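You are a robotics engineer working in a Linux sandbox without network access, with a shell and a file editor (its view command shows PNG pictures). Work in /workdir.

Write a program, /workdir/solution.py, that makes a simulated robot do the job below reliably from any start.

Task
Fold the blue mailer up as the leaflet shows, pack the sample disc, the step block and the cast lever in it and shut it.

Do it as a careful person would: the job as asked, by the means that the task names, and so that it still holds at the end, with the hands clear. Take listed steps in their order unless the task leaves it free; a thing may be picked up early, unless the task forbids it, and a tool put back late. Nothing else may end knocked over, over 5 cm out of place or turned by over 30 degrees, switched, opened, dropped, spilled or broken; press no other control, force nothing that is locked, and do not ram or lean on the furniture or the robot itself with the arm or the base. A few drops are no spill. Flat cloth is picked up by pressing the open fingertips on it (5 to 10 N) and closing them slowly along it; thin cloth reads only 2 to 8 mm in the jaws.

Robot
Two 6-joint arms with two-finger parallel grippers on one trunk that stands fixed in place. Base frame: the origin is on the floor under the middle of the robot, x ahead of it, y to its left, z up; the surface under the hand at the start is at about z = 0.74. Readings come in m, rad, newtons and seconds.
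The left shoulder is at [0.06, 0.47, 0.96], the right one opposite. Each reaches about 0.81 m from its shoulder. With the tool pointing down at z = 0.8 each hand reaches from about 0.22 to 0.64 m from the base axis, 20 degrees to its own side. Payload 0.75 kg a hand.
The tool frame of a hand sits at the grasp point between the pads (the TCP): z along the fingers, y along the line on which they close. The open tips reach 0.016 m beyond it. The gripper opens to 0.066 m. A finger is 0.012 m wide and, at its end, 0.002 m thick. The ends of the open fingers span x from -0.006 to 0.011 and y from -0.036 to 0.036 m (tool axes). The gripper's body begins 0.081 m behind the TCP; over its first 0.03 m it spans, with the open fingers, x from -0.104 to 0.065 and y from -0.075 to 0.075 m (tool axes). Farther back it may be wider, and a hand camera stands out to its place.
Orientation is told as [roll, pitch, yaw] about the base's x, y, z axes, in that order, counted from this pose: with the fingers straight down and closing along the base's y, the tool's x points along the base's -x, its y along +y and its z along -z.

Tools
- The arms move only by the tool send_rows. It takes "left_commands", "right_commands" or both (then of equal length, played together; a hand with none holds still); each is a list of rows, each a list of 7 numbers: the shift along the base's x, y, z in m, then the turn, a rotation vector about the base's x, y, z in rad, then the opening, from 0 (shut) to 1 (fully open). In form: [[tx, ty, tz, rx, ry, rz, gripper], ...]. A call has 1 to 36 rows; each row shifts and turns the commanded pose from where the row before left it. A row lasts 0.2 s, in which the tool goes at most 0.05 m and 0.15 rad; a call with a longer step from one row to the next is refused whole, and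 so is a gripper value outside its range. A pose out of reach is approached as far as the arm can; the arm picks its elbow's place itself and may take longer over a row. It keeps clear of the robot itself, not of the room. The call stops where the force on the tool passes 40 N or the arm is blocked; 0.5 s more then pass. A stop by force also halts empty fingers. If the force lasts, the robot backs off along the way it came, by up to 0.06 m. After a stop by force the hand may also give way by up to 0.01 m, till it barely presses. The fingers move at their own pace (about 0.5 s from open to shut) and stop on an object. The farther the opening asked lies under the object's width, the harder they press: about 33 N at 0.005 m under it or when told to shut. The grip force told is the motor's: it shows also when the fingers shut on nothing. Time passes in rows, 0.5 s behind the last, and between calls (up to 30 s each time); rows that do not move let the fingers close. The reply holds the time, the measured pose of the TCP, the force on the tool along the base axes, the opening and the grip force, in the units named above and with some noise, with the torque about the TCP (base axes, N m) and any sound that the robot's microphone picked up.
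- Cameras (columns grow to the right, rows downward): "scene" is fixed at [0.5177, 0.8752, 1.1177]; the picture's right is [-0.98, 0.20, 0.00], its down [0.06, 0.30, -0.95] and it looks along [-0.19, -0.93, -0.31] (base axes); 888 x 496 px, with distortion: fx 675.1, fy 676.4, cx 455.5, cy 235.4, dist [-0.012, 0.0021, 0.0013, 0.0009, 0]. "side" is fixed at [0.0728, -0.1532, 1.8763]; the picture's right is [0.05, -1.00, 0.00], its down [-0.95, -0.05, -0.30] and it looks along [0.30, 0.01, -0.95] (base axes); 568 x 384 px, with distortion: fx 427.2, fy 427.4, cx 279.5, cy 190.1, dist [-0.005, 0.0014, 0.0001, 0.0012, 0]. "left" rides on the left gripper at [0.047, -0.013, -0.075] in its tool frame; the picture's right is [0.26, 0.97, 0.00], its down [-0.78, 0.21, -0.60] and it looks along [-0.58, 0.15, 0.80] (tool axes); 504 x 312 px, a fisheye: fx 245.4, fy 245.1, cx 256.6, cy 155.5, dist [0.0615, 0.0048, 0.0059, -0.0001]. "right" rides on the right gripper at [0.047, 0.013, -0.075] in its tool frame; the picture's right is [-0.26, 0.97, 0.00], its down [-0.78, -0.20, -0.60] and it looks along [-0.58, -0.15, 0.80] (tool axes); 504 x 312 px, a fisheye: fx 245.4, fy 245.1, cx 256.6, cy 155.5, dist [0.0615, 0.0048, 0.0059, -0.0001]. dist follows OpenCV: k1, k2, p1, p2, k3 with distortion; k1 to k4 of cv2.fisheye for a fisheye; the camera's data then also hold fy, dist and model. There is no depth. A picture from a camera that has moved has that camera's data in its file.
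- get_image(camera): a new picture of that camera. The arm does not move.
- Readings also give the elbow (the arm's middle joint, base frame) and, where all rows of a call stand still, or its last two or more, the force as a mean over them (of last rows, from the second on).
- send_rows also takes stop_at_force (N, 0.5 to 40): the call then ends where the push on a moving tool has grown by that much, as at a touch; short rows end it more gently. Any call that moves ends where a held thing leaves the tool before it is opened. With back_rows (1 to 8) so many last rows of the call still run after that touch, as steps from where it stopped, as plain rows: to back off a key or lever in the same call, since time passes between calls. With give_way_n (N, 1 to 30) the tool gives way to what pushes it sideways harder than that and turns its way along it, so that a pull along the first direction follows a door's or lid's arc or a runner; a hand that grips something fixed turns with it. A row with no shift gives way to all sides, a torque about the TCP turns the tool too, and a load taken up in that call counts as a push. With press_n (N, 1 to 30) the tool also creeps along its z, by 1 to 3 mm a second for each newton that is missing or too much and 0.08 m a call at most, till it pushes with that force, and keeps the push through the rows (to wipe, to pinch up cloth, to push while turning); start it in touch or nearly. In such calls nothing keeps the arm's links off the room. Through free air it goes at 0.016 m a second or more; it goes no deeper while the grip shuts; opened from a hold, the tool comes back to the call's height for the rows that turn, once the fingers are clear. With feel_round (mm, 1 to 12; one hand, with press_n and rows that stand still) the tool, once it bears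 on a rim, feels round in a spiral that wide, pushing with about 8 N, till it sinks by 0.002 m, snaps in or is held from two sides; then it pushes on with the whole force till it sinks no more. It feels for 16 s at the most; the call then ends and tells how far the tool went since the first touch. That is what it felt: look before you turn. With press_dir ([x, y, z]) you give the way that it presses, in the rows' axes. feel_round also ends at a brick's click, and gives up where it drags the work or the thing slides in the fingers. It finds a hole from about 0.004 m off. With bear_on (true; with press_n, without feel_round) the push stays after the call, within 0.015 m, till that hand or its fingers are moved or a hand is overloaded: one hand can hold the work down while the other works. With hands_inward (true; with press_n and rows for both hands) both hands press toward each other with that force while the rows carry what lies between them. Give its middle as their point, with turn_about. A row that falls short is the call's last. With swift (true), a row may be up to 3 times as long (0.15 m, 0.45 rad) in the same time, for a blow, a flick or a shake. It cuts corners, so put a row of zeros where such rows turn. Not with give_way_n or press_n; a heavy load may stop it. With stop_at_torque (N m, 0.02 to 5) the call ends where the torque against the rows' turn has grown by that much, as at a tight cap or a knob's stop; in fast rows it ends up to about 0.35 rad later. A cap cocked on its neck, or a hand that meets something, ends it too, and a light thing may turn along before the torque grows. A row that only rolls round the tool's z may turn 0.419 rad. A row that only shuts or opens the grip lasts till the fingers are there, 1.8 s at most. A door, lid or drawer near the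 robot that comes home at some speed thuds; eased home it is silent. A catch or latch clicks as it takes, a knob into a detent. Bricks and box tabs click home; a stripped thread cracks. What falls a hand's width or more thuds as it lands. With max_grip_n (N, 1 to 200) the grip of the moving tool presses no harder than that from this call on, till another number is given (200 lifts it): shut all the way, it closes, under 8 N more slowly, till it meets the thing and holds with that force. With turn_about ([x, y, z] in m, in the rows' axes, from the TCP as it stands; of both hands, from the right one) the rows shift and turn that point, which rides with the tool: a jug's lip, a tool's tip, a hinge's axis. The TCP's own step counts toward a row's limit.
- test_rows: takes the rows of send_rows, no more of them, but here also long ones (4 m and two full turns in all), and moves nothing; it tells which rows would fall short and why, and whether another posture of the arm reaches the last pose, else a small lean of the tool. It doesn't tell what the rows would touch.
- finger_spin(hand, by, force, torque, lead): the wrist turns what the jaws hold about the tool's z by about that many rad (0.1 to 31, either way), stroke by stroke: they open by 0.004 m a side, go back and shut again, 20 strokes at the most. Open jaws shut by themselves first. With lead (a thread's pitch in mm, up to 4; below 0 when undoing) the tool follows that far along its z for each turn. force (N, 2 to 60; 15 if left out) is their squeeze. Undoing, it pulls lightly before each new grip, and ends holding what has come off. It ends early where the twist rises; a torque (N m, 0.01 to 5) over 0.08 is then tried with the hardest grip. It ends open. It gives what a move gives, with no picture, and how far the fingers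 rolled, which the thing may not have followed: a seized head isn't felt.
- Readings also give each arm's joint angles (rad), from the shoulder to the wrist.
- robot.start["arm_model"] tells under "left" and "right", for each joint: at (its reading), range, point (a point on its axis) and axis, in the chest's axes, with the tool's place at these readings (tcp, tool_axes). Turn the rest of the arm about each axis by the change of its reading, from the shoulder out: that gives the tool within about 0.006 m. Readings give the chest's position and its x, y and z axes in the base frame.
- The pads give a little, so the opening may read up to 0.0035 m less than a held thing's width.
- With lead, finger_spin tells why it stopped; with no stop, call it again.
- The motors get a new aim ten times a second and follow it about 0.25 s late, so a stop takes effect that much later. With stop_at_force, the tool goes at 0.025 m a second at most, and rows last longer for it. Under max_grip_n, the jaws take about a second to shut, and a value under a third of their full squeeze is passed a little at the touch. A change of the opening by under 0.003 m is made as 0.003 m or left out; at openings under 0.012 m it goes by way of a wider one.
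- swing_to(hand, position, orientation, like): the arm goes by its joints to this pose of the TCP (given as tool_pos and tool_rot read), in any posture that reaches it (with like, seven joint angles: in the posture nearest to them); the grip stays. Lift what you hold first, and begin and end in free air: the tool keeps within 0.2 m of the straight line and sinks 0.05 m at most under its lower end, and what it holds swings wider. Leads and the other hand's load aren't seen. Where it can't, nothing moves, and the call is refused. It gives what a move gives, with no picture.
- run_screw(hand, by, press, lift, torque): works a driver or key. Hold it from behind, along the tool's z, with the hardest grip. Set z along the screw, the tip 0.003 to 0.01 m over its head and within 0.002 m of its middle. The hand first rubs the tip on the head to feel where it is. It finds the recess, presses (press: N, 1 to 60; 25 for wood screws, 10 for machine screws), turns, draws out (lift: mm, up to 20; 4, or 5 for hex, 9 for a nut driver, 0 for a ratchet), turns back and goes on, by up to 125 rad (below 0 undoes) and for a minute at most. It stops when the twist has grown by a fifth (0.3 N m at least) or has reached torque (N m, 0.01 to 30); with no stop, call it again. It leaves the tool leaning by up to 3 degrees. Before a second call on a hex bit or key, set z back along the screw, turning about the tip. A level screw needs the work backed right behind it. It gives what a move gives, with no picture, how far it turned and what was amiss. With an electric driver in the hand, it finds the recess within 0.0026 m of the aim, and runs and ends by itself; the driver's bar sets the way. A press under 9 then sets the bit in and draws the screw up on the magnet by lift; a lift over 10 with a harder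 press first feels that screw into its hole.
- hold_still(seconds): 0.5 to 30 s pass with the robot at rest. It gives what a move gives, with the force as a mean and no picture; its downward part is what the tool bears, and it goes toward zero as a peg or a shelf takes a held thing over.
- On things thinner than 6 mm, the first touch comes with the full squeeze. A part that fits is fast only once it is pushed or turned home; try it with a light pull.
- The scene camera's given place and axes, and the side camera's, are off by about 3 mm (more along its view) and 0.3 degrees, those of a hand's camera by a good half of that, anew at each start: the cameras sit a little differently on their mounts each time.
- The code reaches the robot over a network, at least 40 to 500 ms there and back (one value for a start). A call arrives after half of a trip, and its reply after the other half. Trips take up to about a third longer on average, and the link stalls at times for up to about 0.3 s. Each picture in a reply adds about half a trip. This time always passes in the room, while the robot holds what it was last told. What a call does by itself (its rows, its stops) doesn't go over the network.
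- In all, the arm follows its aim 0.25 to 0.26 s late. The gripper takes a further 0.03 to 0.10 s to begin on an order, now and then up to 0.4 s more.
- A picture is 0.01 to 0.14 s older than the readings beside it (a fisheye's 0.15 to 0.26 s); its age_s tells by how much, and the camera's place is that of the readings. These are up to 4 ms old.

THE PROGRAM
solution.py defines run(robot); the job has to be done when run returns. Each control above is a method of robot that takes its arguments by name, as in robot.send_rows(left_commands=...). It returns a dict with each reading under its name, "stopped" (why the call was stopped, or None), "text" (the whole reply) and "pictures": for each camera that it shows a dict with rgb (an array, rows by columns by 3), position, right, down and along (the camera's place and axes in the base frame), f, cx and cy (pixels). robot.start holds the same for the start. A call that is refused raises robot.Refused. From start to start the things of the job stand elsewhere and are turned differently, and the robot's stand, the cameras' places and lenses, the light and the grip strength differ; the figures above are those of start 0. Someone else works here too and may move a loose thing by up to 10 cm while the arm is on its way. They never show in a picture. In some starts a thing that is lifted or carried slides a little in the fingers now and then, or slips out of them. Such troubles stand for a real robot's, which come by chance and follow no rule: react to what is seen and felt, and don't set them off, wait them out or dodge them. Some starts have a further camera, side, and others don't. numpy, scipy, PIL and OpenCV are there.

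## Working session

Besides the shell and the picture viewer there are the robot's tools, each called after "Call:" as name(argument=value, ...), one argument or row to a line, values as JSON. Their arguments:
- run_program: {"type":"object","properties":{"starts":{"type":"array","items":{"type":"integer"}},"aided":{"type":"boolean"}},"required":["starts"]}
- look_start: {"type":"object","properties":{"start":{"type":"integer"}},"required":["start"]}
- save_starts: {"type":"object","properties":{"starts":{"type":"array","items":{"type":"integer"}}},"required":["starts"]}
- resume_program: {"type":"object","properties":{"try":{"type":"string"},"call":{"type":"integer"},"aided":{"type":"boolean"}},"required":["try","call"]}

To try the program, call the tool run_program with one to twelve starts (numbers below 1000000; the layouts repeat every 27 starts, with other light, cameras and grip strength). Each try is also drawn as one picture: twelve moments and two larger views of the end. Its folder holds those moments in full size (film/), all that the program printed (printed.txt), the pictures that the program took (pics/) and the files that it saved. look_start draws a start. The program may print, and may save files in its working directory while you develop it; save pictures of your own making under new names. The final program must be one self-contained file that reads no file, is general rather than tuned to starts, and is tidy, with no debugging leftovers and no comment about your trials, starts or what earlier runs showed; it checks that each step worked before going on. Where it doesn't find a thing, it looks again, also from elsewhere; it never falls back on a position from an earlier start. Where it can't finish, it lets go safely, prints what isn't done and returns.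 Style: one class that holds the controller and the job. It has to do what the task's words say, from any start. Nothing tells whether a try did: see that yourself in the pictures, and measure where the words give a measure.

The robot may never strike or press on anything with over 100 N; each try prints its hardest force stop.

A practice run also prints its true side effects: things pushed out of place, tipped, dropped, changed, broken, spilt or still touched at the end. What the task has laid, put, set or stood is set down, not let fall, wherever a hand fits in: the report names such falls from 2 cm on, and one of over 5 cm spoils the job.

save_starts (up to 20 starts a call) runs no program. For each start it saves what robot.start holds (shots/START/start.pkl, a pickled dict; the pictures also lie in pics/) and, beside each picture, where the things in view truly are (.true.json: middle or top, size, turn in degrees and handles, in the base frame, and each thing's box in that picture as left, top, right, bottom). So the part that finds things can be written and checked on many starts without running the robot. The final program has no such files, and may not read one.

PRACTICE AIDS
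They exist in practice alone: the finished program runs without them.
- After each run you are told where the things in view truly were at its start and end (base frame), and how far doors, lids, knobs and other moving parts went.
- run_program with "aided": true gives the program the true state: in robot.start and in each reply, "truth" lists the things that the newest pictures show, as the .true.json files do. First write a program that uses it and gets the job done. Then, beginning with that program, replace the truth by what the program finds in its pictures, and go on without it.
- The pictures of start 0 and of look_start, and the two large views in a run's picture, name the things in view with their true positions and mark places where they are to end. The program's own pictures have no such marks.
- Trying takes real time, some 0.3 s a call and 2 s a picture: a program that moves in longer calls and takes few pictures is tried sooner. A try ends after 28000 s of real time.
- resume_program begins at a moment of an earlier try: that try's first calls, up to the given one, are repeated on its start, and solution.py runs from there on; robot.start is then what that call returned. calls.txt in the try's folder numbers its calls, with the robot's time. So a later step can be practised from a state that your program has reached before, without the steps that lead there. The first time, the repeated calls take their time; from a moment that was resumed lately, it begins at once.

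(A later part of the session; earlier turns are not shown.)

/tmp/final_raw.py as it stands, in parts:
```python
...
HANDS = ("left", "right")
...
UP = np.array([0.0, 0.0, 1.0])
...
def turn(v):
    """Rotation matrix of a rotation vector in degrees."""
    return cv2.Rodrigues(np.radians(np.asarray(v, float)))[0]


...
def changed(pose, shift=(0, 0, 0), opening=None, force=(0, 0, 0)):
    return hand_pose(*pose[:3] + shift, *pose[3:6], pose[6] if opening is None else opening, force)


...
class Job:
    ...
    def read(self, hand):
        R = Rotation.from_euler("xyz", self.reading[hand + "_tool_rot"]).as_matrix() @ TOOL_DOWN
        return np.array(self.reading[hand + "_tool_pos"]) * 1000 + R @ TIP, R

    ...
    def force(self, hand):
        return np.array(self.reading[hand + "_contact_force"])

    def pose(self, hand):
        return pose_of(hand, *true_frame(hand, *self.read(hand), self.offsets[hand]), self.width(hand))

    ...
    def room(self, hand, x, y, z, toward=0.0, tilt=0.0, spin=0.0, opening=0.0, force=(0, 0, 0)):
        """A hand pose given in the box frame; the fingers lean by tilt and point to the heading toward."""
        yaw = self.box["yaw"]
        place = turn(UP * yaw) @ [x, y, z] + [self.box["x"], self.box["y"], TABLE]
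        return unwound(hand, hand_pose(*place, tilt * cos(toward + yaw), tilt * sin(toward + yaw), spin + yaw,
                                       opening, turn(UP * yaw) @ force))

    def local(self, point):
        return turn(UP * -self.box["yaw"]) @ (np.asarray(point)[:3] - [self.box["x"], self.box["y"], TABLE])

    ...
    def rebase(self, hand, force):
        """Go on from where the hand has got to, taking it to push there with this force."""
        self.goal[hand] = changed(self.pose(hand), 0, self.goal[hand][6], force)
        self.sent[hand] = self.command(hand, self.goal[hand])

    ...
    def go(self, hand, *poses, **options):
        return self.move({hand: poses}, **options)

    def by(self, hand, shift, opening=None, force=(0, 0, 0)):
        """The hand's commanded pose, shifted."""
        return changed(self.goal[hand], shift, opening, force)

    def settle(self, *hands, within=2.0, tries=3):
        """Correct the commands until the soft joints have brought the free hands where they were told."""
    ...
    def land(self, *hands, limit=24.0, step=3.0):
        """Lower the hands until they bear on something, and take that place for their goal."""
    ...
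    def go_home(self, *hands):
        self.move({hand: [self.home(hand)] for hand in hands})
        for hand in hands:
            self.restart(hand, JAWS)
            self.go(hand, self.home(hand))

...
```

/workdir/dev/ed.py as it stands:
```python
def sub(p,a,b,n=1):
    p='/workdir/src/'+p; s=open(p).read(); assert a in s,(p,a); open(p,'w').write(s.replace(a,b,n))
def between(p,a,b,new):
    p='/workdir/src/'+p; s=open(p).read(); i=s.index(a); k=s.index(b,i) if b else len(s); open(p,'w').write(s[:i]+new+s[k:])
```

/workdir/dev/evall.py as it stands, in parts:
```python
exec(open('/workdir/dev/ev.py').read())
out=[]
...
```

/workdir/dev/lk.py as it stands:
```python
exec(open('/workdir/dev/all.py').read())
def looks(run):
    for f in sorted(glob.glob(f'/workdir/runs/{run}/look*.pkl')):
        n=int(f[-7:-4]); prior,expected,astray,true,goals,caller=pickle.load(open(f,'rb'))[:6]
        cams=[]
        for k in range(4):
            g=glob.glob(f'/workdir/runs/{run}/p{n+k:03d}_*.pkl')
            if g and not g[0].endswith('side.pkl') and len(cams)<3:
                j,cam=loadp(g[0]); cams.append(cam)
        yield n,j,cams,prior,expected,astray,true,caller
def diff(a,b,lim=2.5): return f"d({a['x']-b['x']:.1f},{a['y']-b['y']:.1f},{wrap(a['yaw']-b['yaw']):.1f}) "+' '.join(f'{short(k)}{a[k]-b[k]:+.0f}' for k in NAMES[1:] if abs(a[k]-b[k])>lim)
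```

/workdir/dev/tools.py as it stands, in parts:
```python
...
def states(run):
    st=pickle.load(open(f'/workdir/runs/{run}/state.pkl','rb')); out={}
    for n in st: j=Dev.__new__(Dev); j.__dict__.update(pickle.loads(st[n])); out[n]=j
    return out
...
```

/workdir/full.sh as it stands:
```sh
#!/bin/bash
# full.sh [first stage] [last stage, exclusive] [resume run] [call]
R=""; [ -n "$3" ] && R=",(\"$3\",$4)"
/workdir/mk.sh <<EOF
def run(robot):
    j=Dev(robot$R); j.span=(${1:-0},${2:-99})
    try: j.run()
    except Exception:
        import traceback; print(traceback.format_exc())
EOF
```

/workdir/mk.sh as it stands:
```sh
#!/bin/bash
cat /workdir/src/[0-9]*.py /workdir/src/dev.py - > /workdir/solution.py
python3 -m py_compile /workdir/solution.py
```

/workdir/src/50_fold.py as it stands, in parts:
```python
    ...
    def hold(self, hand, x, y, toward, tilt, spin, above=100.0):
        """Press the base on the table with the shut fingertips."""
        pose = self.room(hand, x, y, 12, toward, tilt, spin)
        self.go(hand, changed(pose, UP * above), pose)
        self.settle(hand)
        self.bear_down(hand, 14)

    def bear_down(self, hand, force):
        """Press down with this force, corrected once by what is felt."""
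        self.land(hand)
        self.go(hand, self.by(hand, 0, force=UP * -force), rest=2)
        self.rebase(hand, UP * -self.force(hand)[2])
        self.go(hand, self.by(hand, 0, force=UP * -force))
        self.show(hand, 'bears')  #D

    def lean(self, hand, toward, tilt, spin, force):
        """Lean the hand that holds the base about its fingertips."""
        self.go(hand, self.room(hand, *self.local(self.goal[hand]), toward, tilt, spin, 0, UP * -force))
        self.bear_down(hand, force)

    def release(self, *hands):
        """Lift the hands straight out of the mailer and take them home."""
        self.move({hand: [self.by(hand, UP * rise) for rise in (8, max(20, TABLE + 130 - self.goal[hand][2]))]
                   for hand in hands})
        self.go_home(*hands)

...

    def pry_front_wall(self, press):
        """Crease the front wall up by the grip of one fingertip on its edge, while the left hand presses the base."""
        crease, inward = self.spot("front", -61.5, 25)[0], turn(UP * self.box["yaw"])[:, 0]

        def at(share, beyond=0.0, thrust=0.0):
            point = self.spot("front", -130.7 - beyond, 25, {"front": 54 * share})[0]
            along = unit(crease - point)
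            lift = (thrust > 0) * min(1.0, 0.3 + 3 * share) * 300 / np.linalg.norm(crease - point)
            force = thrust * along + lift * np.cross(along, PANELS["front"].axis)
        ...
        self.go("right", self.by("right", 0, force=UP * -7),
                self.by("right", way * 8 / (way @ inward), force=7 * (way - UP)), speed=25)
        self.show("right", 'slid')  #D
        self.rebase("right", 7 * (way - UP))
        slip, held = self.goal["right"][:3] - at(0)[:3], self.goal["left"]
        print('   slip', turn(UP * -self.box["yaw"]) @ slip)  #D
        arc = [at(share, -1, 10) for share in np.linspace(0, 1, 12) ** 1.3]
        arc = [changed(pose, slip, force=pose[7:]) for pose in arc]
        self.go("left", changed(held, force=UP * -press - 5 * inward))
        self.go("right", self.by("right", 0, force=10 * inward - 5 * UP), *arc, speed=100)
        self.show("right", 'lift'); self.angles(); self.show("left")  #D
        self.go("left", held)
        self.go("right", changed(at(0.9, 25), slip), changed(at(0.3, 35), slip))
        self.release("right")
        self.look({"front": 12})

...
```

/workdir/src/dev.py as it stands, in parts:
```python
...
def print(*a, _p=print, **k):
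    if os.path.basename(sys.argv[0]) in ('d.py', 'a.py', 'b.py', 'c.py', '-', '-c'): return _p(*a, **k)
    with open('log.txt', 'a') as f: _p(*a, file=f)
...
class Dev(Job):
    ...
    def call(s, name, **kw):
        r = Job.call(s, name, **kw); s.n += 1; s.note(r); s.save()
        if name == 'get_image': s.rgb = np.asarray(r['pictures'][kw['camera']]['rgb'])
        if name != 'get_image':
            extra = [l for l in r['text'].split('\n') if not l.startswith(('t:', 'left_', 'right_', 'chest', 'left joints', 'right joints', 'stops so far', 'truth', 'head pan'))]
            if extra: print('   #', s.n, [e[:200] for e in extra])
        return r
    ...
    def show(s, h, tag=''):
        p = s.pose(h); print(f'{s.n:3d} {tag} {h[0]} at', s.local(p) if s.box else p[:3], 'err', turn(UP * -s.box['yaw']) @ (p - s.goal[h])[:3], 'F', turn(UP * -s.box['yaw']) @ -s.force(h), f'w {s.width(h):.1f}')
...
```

```bash
cd /workdir && cat > /tmp/a.py <<'EOF'
exec(open('/workdir/dev/ev.py').read())
for run,n in (('088_start5',181),('088_start10',190),('088_start10',234),('092_start178',211),('098_start1017',178),('092_start66',179)):
    st=pickle.load(open(f'/workdir/runs/{run}/state.pkl','rb'))
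    print(run)
    for k in (n-2,n-1,n):
        j=Dev.__new__(Dev); j.__dict__.update(pickle.loads(st[k]))
        for h in HANDS:
            p=j.pose(h); print('  ',k,h,j.local(p),'lean',p[3:6],'F',turn(UP*-j.box['yaw'])@-j.force(h),'T',np.array(j.reading[h+'_ft_torque'])*10)
    print(j.reading['text'][:400].replace('\n',' | '))
EOF
python3 /tmp/a.py
```

```text
088_start5
   179 left [19.5 28.6  1.6] lean [ -4.1 -35.1  -7. ] F [ -3.4  -4.1 -15.2] T [-1.   1.3 -0.8]
   179 right [-108.4   24.2   19.9] lean [ 4.6 34.9 -7.6] F [ 5.6 -2.6 -7.4] T [-2.6  1.1 -0.5]
   180 left [20.2 28.2  1.6] lean [ -4.1 -35.1  -6.8] F [ -7.2  -5.2 -17.7] T [-0.5  1.6 -0.8]
   180 right [-103.1   40.1   19.6] lean [ 4.3 34.8 -7.2] F [ 9.5  3.7 -9.4] T [-5.5  1.2  0.7]
   181 left [18.  27.2  4.9] lean [ -4.1 -35.4  -7.1] F [-0.3 -0.7 -0.4] T [-0.2 -0.3  0.4]
   181 right [-98.  40.  23.] lean [ 4.9 35.2 -7.6] F [-2.4  1.4 -2.3] T [-0.3 -0.1  0.4]
t: 306.0 | left_tool_pos: [0.3616, 0.0747, 0.7602] | left_tool_rot: [-0.618, -0.054, -0.146] | left_contact_force: [-0.7, 0.4, 0.4] | left_ft_torque: [-0.02, -0.03, 0.04] | left_width: 0.0 | left_grip_force: 0.1 | left_joint angles: [0.735, 0.667, 0.0, 1.812, 1.122, 0.532, -0.391] | left_elbow: [0.2321, 0.314, 1.1592] | right_tool_pos: [0.3285, -0.0553, 0.7751] | right_tool_rot: [0.618, -0.028, -0.079] | right_contact_
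088_start10
   188 left [21.  28.7  2.8] lean [ -4.5 -35.2  -7.6] F [ -4.2  -5.2 -19.9] T [-1.1  1.8 -1. ]
   188 right [-109.1   24.7   19.8] lean [ 4.9 34.9 -8.4] F [ 6.1 -3.5 -9.8] T [-4.4  1.4  0.1]
   189 left [21.  28.7  2.8] lean [ -4.5 -35.2  -7.6] F [ -5.9  -5.4 -21.7] T [-0.5  1.8 -1.2]
   189 right [-102.    40.8   20. ] lean [ 4.7 34.8 -7.5] F [10.1  4.6 -6.9] T [-5.5  1.2  1.8]
   190 left [18.5 27.8  5.2] lean [ -4.4 -35.2  -8.3] F [0.3 0.9 0.1] T [ 0.4 -0.6  0.2]
   190 right [-99.   36.7  23.2] lean [ 5.3 35.1 -8.2] F [-1.4  0.6  0. ] T [0.  0.4 0.8]
t: 325.6 | left_tool_pos: [0.3662, 0.0784, 0.7657] | left_tool_rot: [-0.662, 0.035, -0.054] | left_contact_force: [0.9, -0.4, -0.1] | left_ft_torque: [0.04, -0.06, 0.02] | left_width: 0.0 | left_grip_force: 0.0 | left_joint angles: [0.703, 0.665, 0.0, 1.812, 1.173, 0.581, -0.33] | left_elbow: [0.237, 0.3199, 1.1589] | right_tool_pos: [0.3279, -0.0549, 0.7762] | right_tool_rot: [0.615, -0.025, -0.112] | right_contact_fo
088_start10
   232 left [13.5 31.   3.2] lean [ -4.6 -35.   -7.7] F [ -0.5  -2.1 -11.6] T [-0.8 -0.2  0.2]
   232 right [-161.9   28.5   11. ] lean [ 6.7 43.9 -8.8] F [ 1.8 -1.5 -2.3] T [-0.9 -0.2 -0.1]
   233 left [13.6 31.   3.1] lean [ -4.6 -35.   -7.7] F [ -1.5  -2.3 -11.8] T [-0.7  0.1  0.4]
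   233 right [-121.7   28.8    2.1] lean [ 6.4 43.5 -8.3] F [ 6.5 -3.  -2.9] T [1. 0. 1.]
   234 left [12.6 29.4  6.6] lean [ -4.5 -35.3  -7.6] F [ 0.2 -0.4 -1.2] T [-0.2  0.1  0.2]
   234 right [-17.8  23.7  31.1] lean [ 4.6 34.  -9.7] F [-0.9  0.8 -2.6] T [-0.2  0.   0.3]
t: 398.0 | left_tool_pos: [0.3706, 0.0839, 0.7671] | left_tool_rot: [-0.665, 0.042, -0.045] | left_contact_force: [-0.4, -0.1, 1.2] | left_ft_torque: [-0.02, 0.01, 0.02] | left_width: 0.0 | left_grip_force: 0.1 | left_joint angles: [0.684, 0.661, 0.0, 1.813, 1.169, 0.593, -0.332] | left_elbow: [0.239, 0.3239, 1.16] | right_tool_pos: [0.3578, 0.0358, 0.7845] | right_tool_rot: [0.597, -0.004, -0.131] | right_contact_forc
092_start178
   209 left [19.1 26.8  2.4] lean [ -3.  -35.6  -6. ] F [ -5.   -2.8 -18.9] T [-0.5  1.7 -0.7]
   209 right [-104.3   28.4   20.4] lean [ 4.5 35.1 -6.3] F [  9.6   5.7 -11.8] T [-6.6  0.9  1.7]
   210 left [19.  26.8  2.3] lean [ -3.2 -35.4  -5.5] F [-10.3  -6.  -19.1] T [-0.3  1.  -0.4]
   210 right [-104.3   28.9   20.3] lean [ 4.5 35.1 -6.2] F [  9.6   5.7 -11.8] T [-6.   1.1  1.6]
   211 left [17.2 25.1  5.5] lean [ -3.  -35.7  -5.5] F [ 0.6 -0.3 -0.3] T [-0.5  0.8 -0.2]
   211 right [-91.9  28.4  47.7] lean [ 2.9 31.1 -6.3] F [-0.2  0.4 -0.3] T [-0.2  0.7  0.8]
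t: 333.5 | left_tool_pos: [0.3541, 0.0768, 0.7539] | left_tool_rot: [-0.588, -0.065, -0.175] | left_contact_force: [-0.4, -0.6, 0.3] | left_ft_torque: [-0.05, 0.08, -0.02] | left_width: 0.0 | left_grip_force: 0.0 | left_joint angles: [0.75, 0.668, 0.0, 1.824, 1.091, 0.513, -0.386] | left_elbow: [0.2298, 0.311, 1.1589] | right_tool_pos: [0.3409, -0.0528, 0.8008] | right_tool_rot: [0.532, 0.058, -0.126] | right_contact_f
098_start1017
   176 left [20.1 28.5  3. ] lean [ -4.5 -45.1  -6. ] F [ -4.1  -2.4 -20.1] T [-1.   0.9 -0.4]
   176 right [-103.2   37.3   19.7] lean [ 3.5 34.9 -5.8] F [ 8.2  4.4 -5.5] T [-4.2  0.9  0.9]
   177 left [20.2 28.4  2.9] lean [ -4.5 -45.2  -6.1] F [-10.   -3.9 -21.4] T [-0.6  1.6 -0.6]
   177 right [-103.2   37.6   19.7] lean [ 3.5 34.9 -5.8] F [ 8.3  3.  -4.5] T [-4.2  0.5  0.9]
   178 left [21.  25.4  3.7] lean [ -3.8 -45.4  -5.9] F [ 1.   0.7 -0.2] T [ 0.4 -0.6 -0.3]
   178 right [-98.7  30.3  24.3] lean [ 4.4 35.3 -6.4] F [-0.9  1.3  0.1] T [0.1 0.  0.3]
t: 263.0 | left_tool_pos: [0.3539, 0.0773, 0.7599] | left_tool_rot: [-0.827, -0.016, -0.155] | left_contact_force: [0.6, -1.1, 0.2] | left_ft_torque: [0.04, -0.06, -0.03] | left_width: 0.0 | left_grip_force: 20.2 | left_joint angles: [0.667, 0.709, 0.0, 1.873, 1.496, 0.693, -0.789] | left_elbow: [0.249, 0.322, 1.1491] | right_tool_pos: [0.3356, -0.0543, 0.7812] | right_tool_rot: [0.637, 0.023, -0.099] | right_contact_f
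092_start66
   177 left [13.6 28.8  2.3] lean [ -4.3 -35.2  -7.5] F [  0.   -0.2 -12.7] T [-0.9  0.3  0.8]
   177 right [-106.8   22.2   21.1] lean [ 5.7 35.2 -8.3] F [ 0.3 -0.2 -0.8] T [0.2 0.7 0.6]
   178 left [13.6 28.7  2.2] lean [ -4.3 -35.1  -7.5] F [  1.6   2.2 -11.2] T [-0.8  0.5 -0.1]
   178 right [-106.8   22.    20.4] lean [ 5.7 35.2 -8.8] F [ 2.3 -1.8 -7.4] T [-1.5  1.8  0.3]
   179 left [13.4 28.9  2.2] lean [ -4.3 -35.2  -7.5] F [-1.9 -2.1 -5.8] T [-0.2 -0.3  0.1]
   179 right [-100.4   36.8   20.5] lean [ 5.5 34.9 -7.7] F [0.5 0.7 0.2] T [0.  0.6 0.2]
t: 309.5 | left_tool_pos: [0.3525, 0.0861, 0.7547] | left_tool_rot: [-0.619, -0.017, -0.225] | left_contact_force: [-1.8, 2.2, 5.8] | left_ft_torque: [-0.02, -0.03, 0.01] | left_width: 0.0 | left_grip_force: 18.7 | left_joint angles: [0.707, 0.677, 0.0, 1.815, 1.084, 0.613, -0.429] | left_elbow: [0.2381, 0.3181, 1.156] | right_tool_pos: [0.3324, -0.0441, 0.7745] | right_tool_rot: [0.618, 0.04, -0.229] | right_contact_f
```

```bash
cd /workdir && cat > /tmp/exp1.py <<'EOF'
def run(robot):
    j=Dev(robot,(RUN,CALL))
    try:
        def test(hand, x, y, toward, tilt, spin, press):
            pose = j.room(hand, x, y, 12, toward, tilt, spin)
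            j.go(hand, changed(pose, UP*60), pose); j.settle(hand)
            o = f'{hand} tilt {tilt} free {-j.force(hand)[2]:.1f}'
            def note(tag):
                return f' | {tag} {-j.force(hand)[2]:.1f} z{j.local(j.pose(hand))[2]:.1f}'
            ok = j.land(hand); o += note(f'land{ok}')
            j.go(hand, j.by(hand, 0, force=UP * -press), rest=2); o += note('press')
            j.call('hold_still', seconds=0.5); o += note('still')
            for k in range(3):
                j.rebase(hand, UP * -j.force(hand)[2])
                j.go(hand, j.by(hand, 0, force=UP * -press), rest=2); o += note('corr')
            print(o)
            j.go(hand, changed(j.pose(hand), UP*3, 0)); j.go(hand, j.by(hand, UP*60))
        for tilt in (35, 35, 30, 30, 25, 25):
            test('left', 20, 30, 180, tilt, -90, 14)
        j.go_home('left')
        for tilt in (10, 10, 33, 33):
            test('right', -15, 0, 0, tilt, 180, 14)
        j.go_home('right')
    except Exception:
        import traceback; print(traceback.format_exc())
EOF
sed 's/RUN,CALL/"100_start1000",179/' /tmp/exp1.py | ./mk.sh
```

```text
(no output)
```

Call:
resume_program(
  try="100_start1000",
  call=179,
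  aided=true,
)

```text
start 1000: the program ran to its end; ended at 445 s after 149 calls; force stops 0; side effects: none; picture: runs/103_start1000/film.png
truly, at the start (base frame, m): blue mailer middle [0.299, -0.071, 0.741], turned -57.0 degrees; sample disc middle [0.287, 0.283, 0.748], turned 29.0 degrees; blue mailer inside top [0.302, -0.069, 0.743], turned -57.0 degrees; step block middle [0.617, 0.078, 0.748], turned -27.0 degrees; cast lever middle [0.459, -0.33, 0.748], turned 64.0 degrees; blue mailer right wall top middle [0.393, -0.214, 0.741], turned to 0.0 degrees (shut 90.0, open 0.0); blue mailer right outer wall middle [0.372, -0.182, 0.741], turned to 0.0 degrees (shut 90.0, open 0.0); blue mailer right inner wall middle [0.413, -0.245, 0.741], turned to 0.0 degrees (shut 90.0, open 0.0); blue mailer right front ear middle [0.287, -0.226, 0.741], turned to -0.0 degrees (shut 90.0, open 0.0); blue mailer right back ear middle [0.445, -0.121, 0.741], turned to 0.0 degrees (shut 90.0, open 0.0); blue mailer left back ear middle [0.31, 0.083, 0.741], turned to 0.0 degrees (shut 90.0, open 0.0); blue mailer left lid wing middle [0.396, 0.128, 0.741], turned to 0.0 degrees (shut 90.0, open 0.0); blue mailer front wall middle [0.219, -0.124, 0.741], turned to 0.0 degrees (shut 90.0, open 0.0); blue mailer left outer wall middle [0.226, 0.04, 0.741], turned to 0.0 degrees (shut 90.0, open 0.0); blue mailer left wall top middle [0.205, 0.071, 0.741], turned to 0.0 degrees (shut 90.0, open 0.0); blue mailer back wall middle [0.379, -0.018, 0.741], turned to -0.0 degrees (shut 90.0, open 0.0)
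truly, at the end (base frame, m): blue mailer middle [0.381, 0.04, 0.741], turned -9.0 degrees; sample disc middle [0.428, 0.446, 0.748], turned 30.0 degrees; blue mailer inside top [0.381, 0.044, 0.743], turned -9.0 degrees; step block middle [0.326, 0.445, 0.748], turned -1.0 degrees; cast lever middle [0.434, -0.435, 0.748], turned 1.0 degrees; blue mailer tuck flap middle [0.423, 0.318, 0.741], turned to 0.0 degrees (shut 90.0, open 0.0); blue mailer left lid wing middle [0.298, 0.246, 0.742], turned to 0.2 degrees (shut 90.0, open 0.0); blue mailer lid middle [0.409, 0.229, 0.742], turned to -0.0 degrees (shut 90.0, open 0.0); blue mailer left back ear middle [0.274, 0.152, 0.742], turned to 0.1 degrees (shut 90.0, open 0.0); blue mailer back wall middle [0.395, 0.135, 0.742], turned to 0.0 degrees (shut 90.0, open 0.0); blue mailer right lid wing middle [0.521, 0.212, 0.742], turned to 0.2 degrees (shut 90.0, open 0.0); blue mailer front wall middle [0.366, -0.054, 0.742], turned to 0.0 degrees (shut 90.0, open 0.0); blue mailer right back ear middle [0.516, 0.116, 0.742], turned to 0.2 degrees (shut 90.0, open 0.0); blue mailer left outer wall middle [0.249, 0.06, 0.742], turned to 0.0 degrees (shut 90.0, open 0.0); leaflet middle [0.665, -0.473, 0.873], turned -83.0 degrees; blue mailer left wall top middle [0.212, 0.066, 0.742], turned to 0.0 degrees (shut 90.0, open 0.0)
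truly, parts that move: blue mailer right wall top turns from 90 (shut) to 0 (open) degrees: 0 at the start, 0 to 0.1 on the way, 0.1 at the end; blue mailer right outer wall turns from 90 (shut) to 0 (open) degrees: 0 at the start, 0 to 0.1 on the way, 0 at the end; blue mailer right inner wall turns from 90 (shut) to 0 (open) degrees: 0 at the start, 0 to 0 on the way, 0 at the end; blue mailer right front ear turns from 90 (shut) to 0 (open) degrees: -0 at the start, -0 to -0 on the way, 0 at the end; blue mailer right back ear turns from 90 (shut) to 0 (open) degrees: 0 at the start, 0 to 0.2 on the way, 0.2 at the end; blue mailer left back ear turns from 90 (shut) to 0 (open) degrees: 0 at the start, 0 to 0.1 on the way, 0.1 at the end; blue mailer left lid wing turns from 90 (shut) to 0 (open) degrees: 0 at the start, 0 to 0.2 on the way, 0.2 at the end; blue mailer front wall turns from 90 (shut) to 0 (open) degrees: 0 at the start, 0 to 0 on the way, 0 at the end
```

```bash
cd /workdir && cat runs/103_start1000/log.txt | cut -c1-200
```

```text
resumed; hands differ by [-0.   0.1 -0.1] [-0.3  0.  -0.1]
left tilt 35 free -0.2 | landTrue -6.3 z3.4 | press -16.1 z3.2 | still -17.0 z3.2 | corr -14.9 z3.2 | corr -11.8 z3.2 | corr -13.3 z3.1
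left tilt 35 free -2.3 | landTrue -6.9 z3.2 | press -13.3 z3.1 | still -13.6 z3.1 | corr -15.2 z3.1 | corr -15.6 z3.1 | corr -13.9 z3.1
left tilt 30 free -1.3 | landTrue -5.5 z3.3 | press -15.0 z3.1 | still -15.8 z3.1 | corr -15.6 z3.1 | corr -16.3 z3.0 | corr -11.1 z3.1
left tilt 30 free -0.8 | landTrue -8.1 z3.3 | press -13.6 z3.0 | still -15.3 z3.0 | corr -14.3 z3.0 | corr -13.5 z3.0 | corr -12.9 z3.0
left tilt 25 free -1.4 | landTrue -7.2 z3.1 | press -15.9 z2.8 | still -15.2 z2.8 | corr -15.6 z2.8 | corr -9.9 z3.0 | corr -16.9 z2.9
left tilt 25 free -0.9 | landTrue -7.8 z3.2 | press -15.7 z3.0 | still -16.6 z3.0 | corr -11.6 z3.1 | corr -15.3 z3.0 | corr -15.1 z3.0
right tilt 10 free 2.3 | landTrue -6.1 z2.8 | press -14.8 z2.6 | still -15.0 z2.6 | corr -12.4 z2.7 | corr -16.4 z2.6 | corr -13.6 z2.6
right tilt 10 free 0.3 | landTrue -6.8 z2.6 | press -18.6 z2.3 | still -16.7 z2.3 | corr -16.1 z2.3 | corr -12.3 z2.4 | corr -13.9 z2.3
right tilt 33 free -0.9 | landTrue -5.4 z5.4 | press -16.7 z4.8 | still -16.7 z4.8 | corr -14.8 z4.8 | corr -12.2 z4.9 | corr -13.7 z4.9
right tilt 33 free -0.0 | landTrue -6.7 z5.2 | press -14.9 z4.9 | still -13.9 z4.9 | corr -15.4 z4.9 | corr -14.5 z5.0 | corr -13.0 z4.9
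```

```bash
cd /workdir && cp -r src src_bak7 && python3 - <<'EOF'
exec(open('/workdir/dev/ed.py').read())
f='50_fold.py'
import inspect; print(inspect.getsource(sub) if False else open('/workdir/dev/ed.py').read())
EOF
sed -n 138,162p src/50_fold.py
```

```text
def sub(p,a,b,n=1):
    p='/workdir/src/'+p; s=open(p).read(); assert a in s,(p,a); open(p,'w').write(s.replace(a,b,n))
def between(p,a,b,new):
    p='/workdir/src/'+p; s=open(p).read(); i=s.index(a); k=s.index(b,i) if b else len(s); open(p,'w').write(s[:i]+new+s[k:])

    def raise_front_wall(self):
        """Pry the front wall off the table, get under it and fold it over, while the left hand presses the base."""
        def at(radius, angle):
            return self.on_wall("right", "front", radius, 30, angle)

        if self.box["front"] > 78:
            return
        if self.box["front"] < 11:
            self.place_blank()
        self.hold("left", 20, 30, 180, 45, -90)
        self.look({"front": self.box["front"]})
        for press in (14, 16, 18):
            if self.box["front"] < 11:
                self.pry_front_wall(press)
        if self.box["front"] < 11:
            raise Trouble("the front wall could not be lifted")
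        self.go("right", changed(at(105, 5), UP * 60), changed(at(100, 5), UP * 3))
        self.settle("right")
        self.go("right", at(90, 0), at(56, self.box["front"] - 12), speed=100)
        self.set_wall("right", "front", 30, 153)
        self.go("left", self.by("left", 0, force=UP * -10))
        self.release(*HANDS)
        self.look({"front": 95, "left front ear": -38, "right front ear": -38})
        if self.box["front"] < 78:
            raise Trouble("the front wall does not stand")
```

```bash
cd /workdir && sed -n 24,46p src/50_fold.py && python3 - <<'EOF'
exec(open('/workdir/dev/ed.py').read())
f='50_fold.py'
sub(f,'''        self.settle(hand)
        self.bear_down(hand, 14)
''','''        self.settle(hand)
        self.land(hand)
        self.bear_down(hand, 14)
''')
between(f,'    def bear_down(','    def release(','''    def bear_down(self, hand, force):
        """Bring the felt force of a hand that has landed to this value."""
        for _ in range(2):
            self.rebase(hand, UP * -self.force(hand)[2])
            self.go(hand, self.by(hand, 0, force=UP * -force), rest=2)
        self.show(hand, 'bears')  #D

    def lean(self, hand, toward, tilt, spin, force):
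        """Lean the hand that holds the base about its fingertips."""
        self.go(hand, self.room(hand, *self.local(self.goal[hand]), toward, tilt, spin, 0, UP * -force))
        self.land(hand)
        self.bear_down(hand, force)

''')
sub(f,'self.hold("left", 20, 30, 180, 45, -90)','self.hold("left", 20, 30, 180, 33, -90)')
sub(f,'''        for press in (14, 16, 18):
            if self.box["front"] < 11:
                self.pry_front_wall(press)
''','''        for press in (14, 16, 19):
            if self.box["front"] < 11:
                self.bear_down("left", press)
                self.pry_front_wall()
''')
sub(f,'def pry_front_wall(self, press):','def pry_front_wall(self):')
sub(f,'changed(held, force=UP * -press - 5 * inward)','changed(held, force=held[7:] - 5 * inward)')
EOF
./full.sh 0 3
```

```text
    def hold(self, hand, x, y, toward, tilt, spin, above=100.0):
        """Press the base on the table with the shut fingertips."""
        pose = self.room(hand, x, y, 12, toward, tilt, spin)
        self.go(hand, changed(pose, UP * above), pose)
        self.settle(hand)
        self.bear_down(hand, 14)

    def bear_down(self, hand, force):
        """Press down with this force, corrected once by what is felt."""
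        self.land(hand)
        self.go(hand, self.by(hand, 0, force=UP * -force), rest=2)
        self.rebase(hand, UP * -self.force(hand)[2])
        self.go(hand, self.by(hand, 0, force=UP * -force))
        self.show(hand, 'bears')  #D

    def lean(self, hand, toward, tilt, spin, force):
        """Lean the hand that holds the base about its fingertips."""
        self.go(hand, self.room(hand, *self.local(self.goal[hand]), toward, tilt, spin, 0, UP * -force))
        self.bear_down(hand, force)

    def release(self, *hands):
        """Lift the hands straight out of the mailer and take them home."""
```

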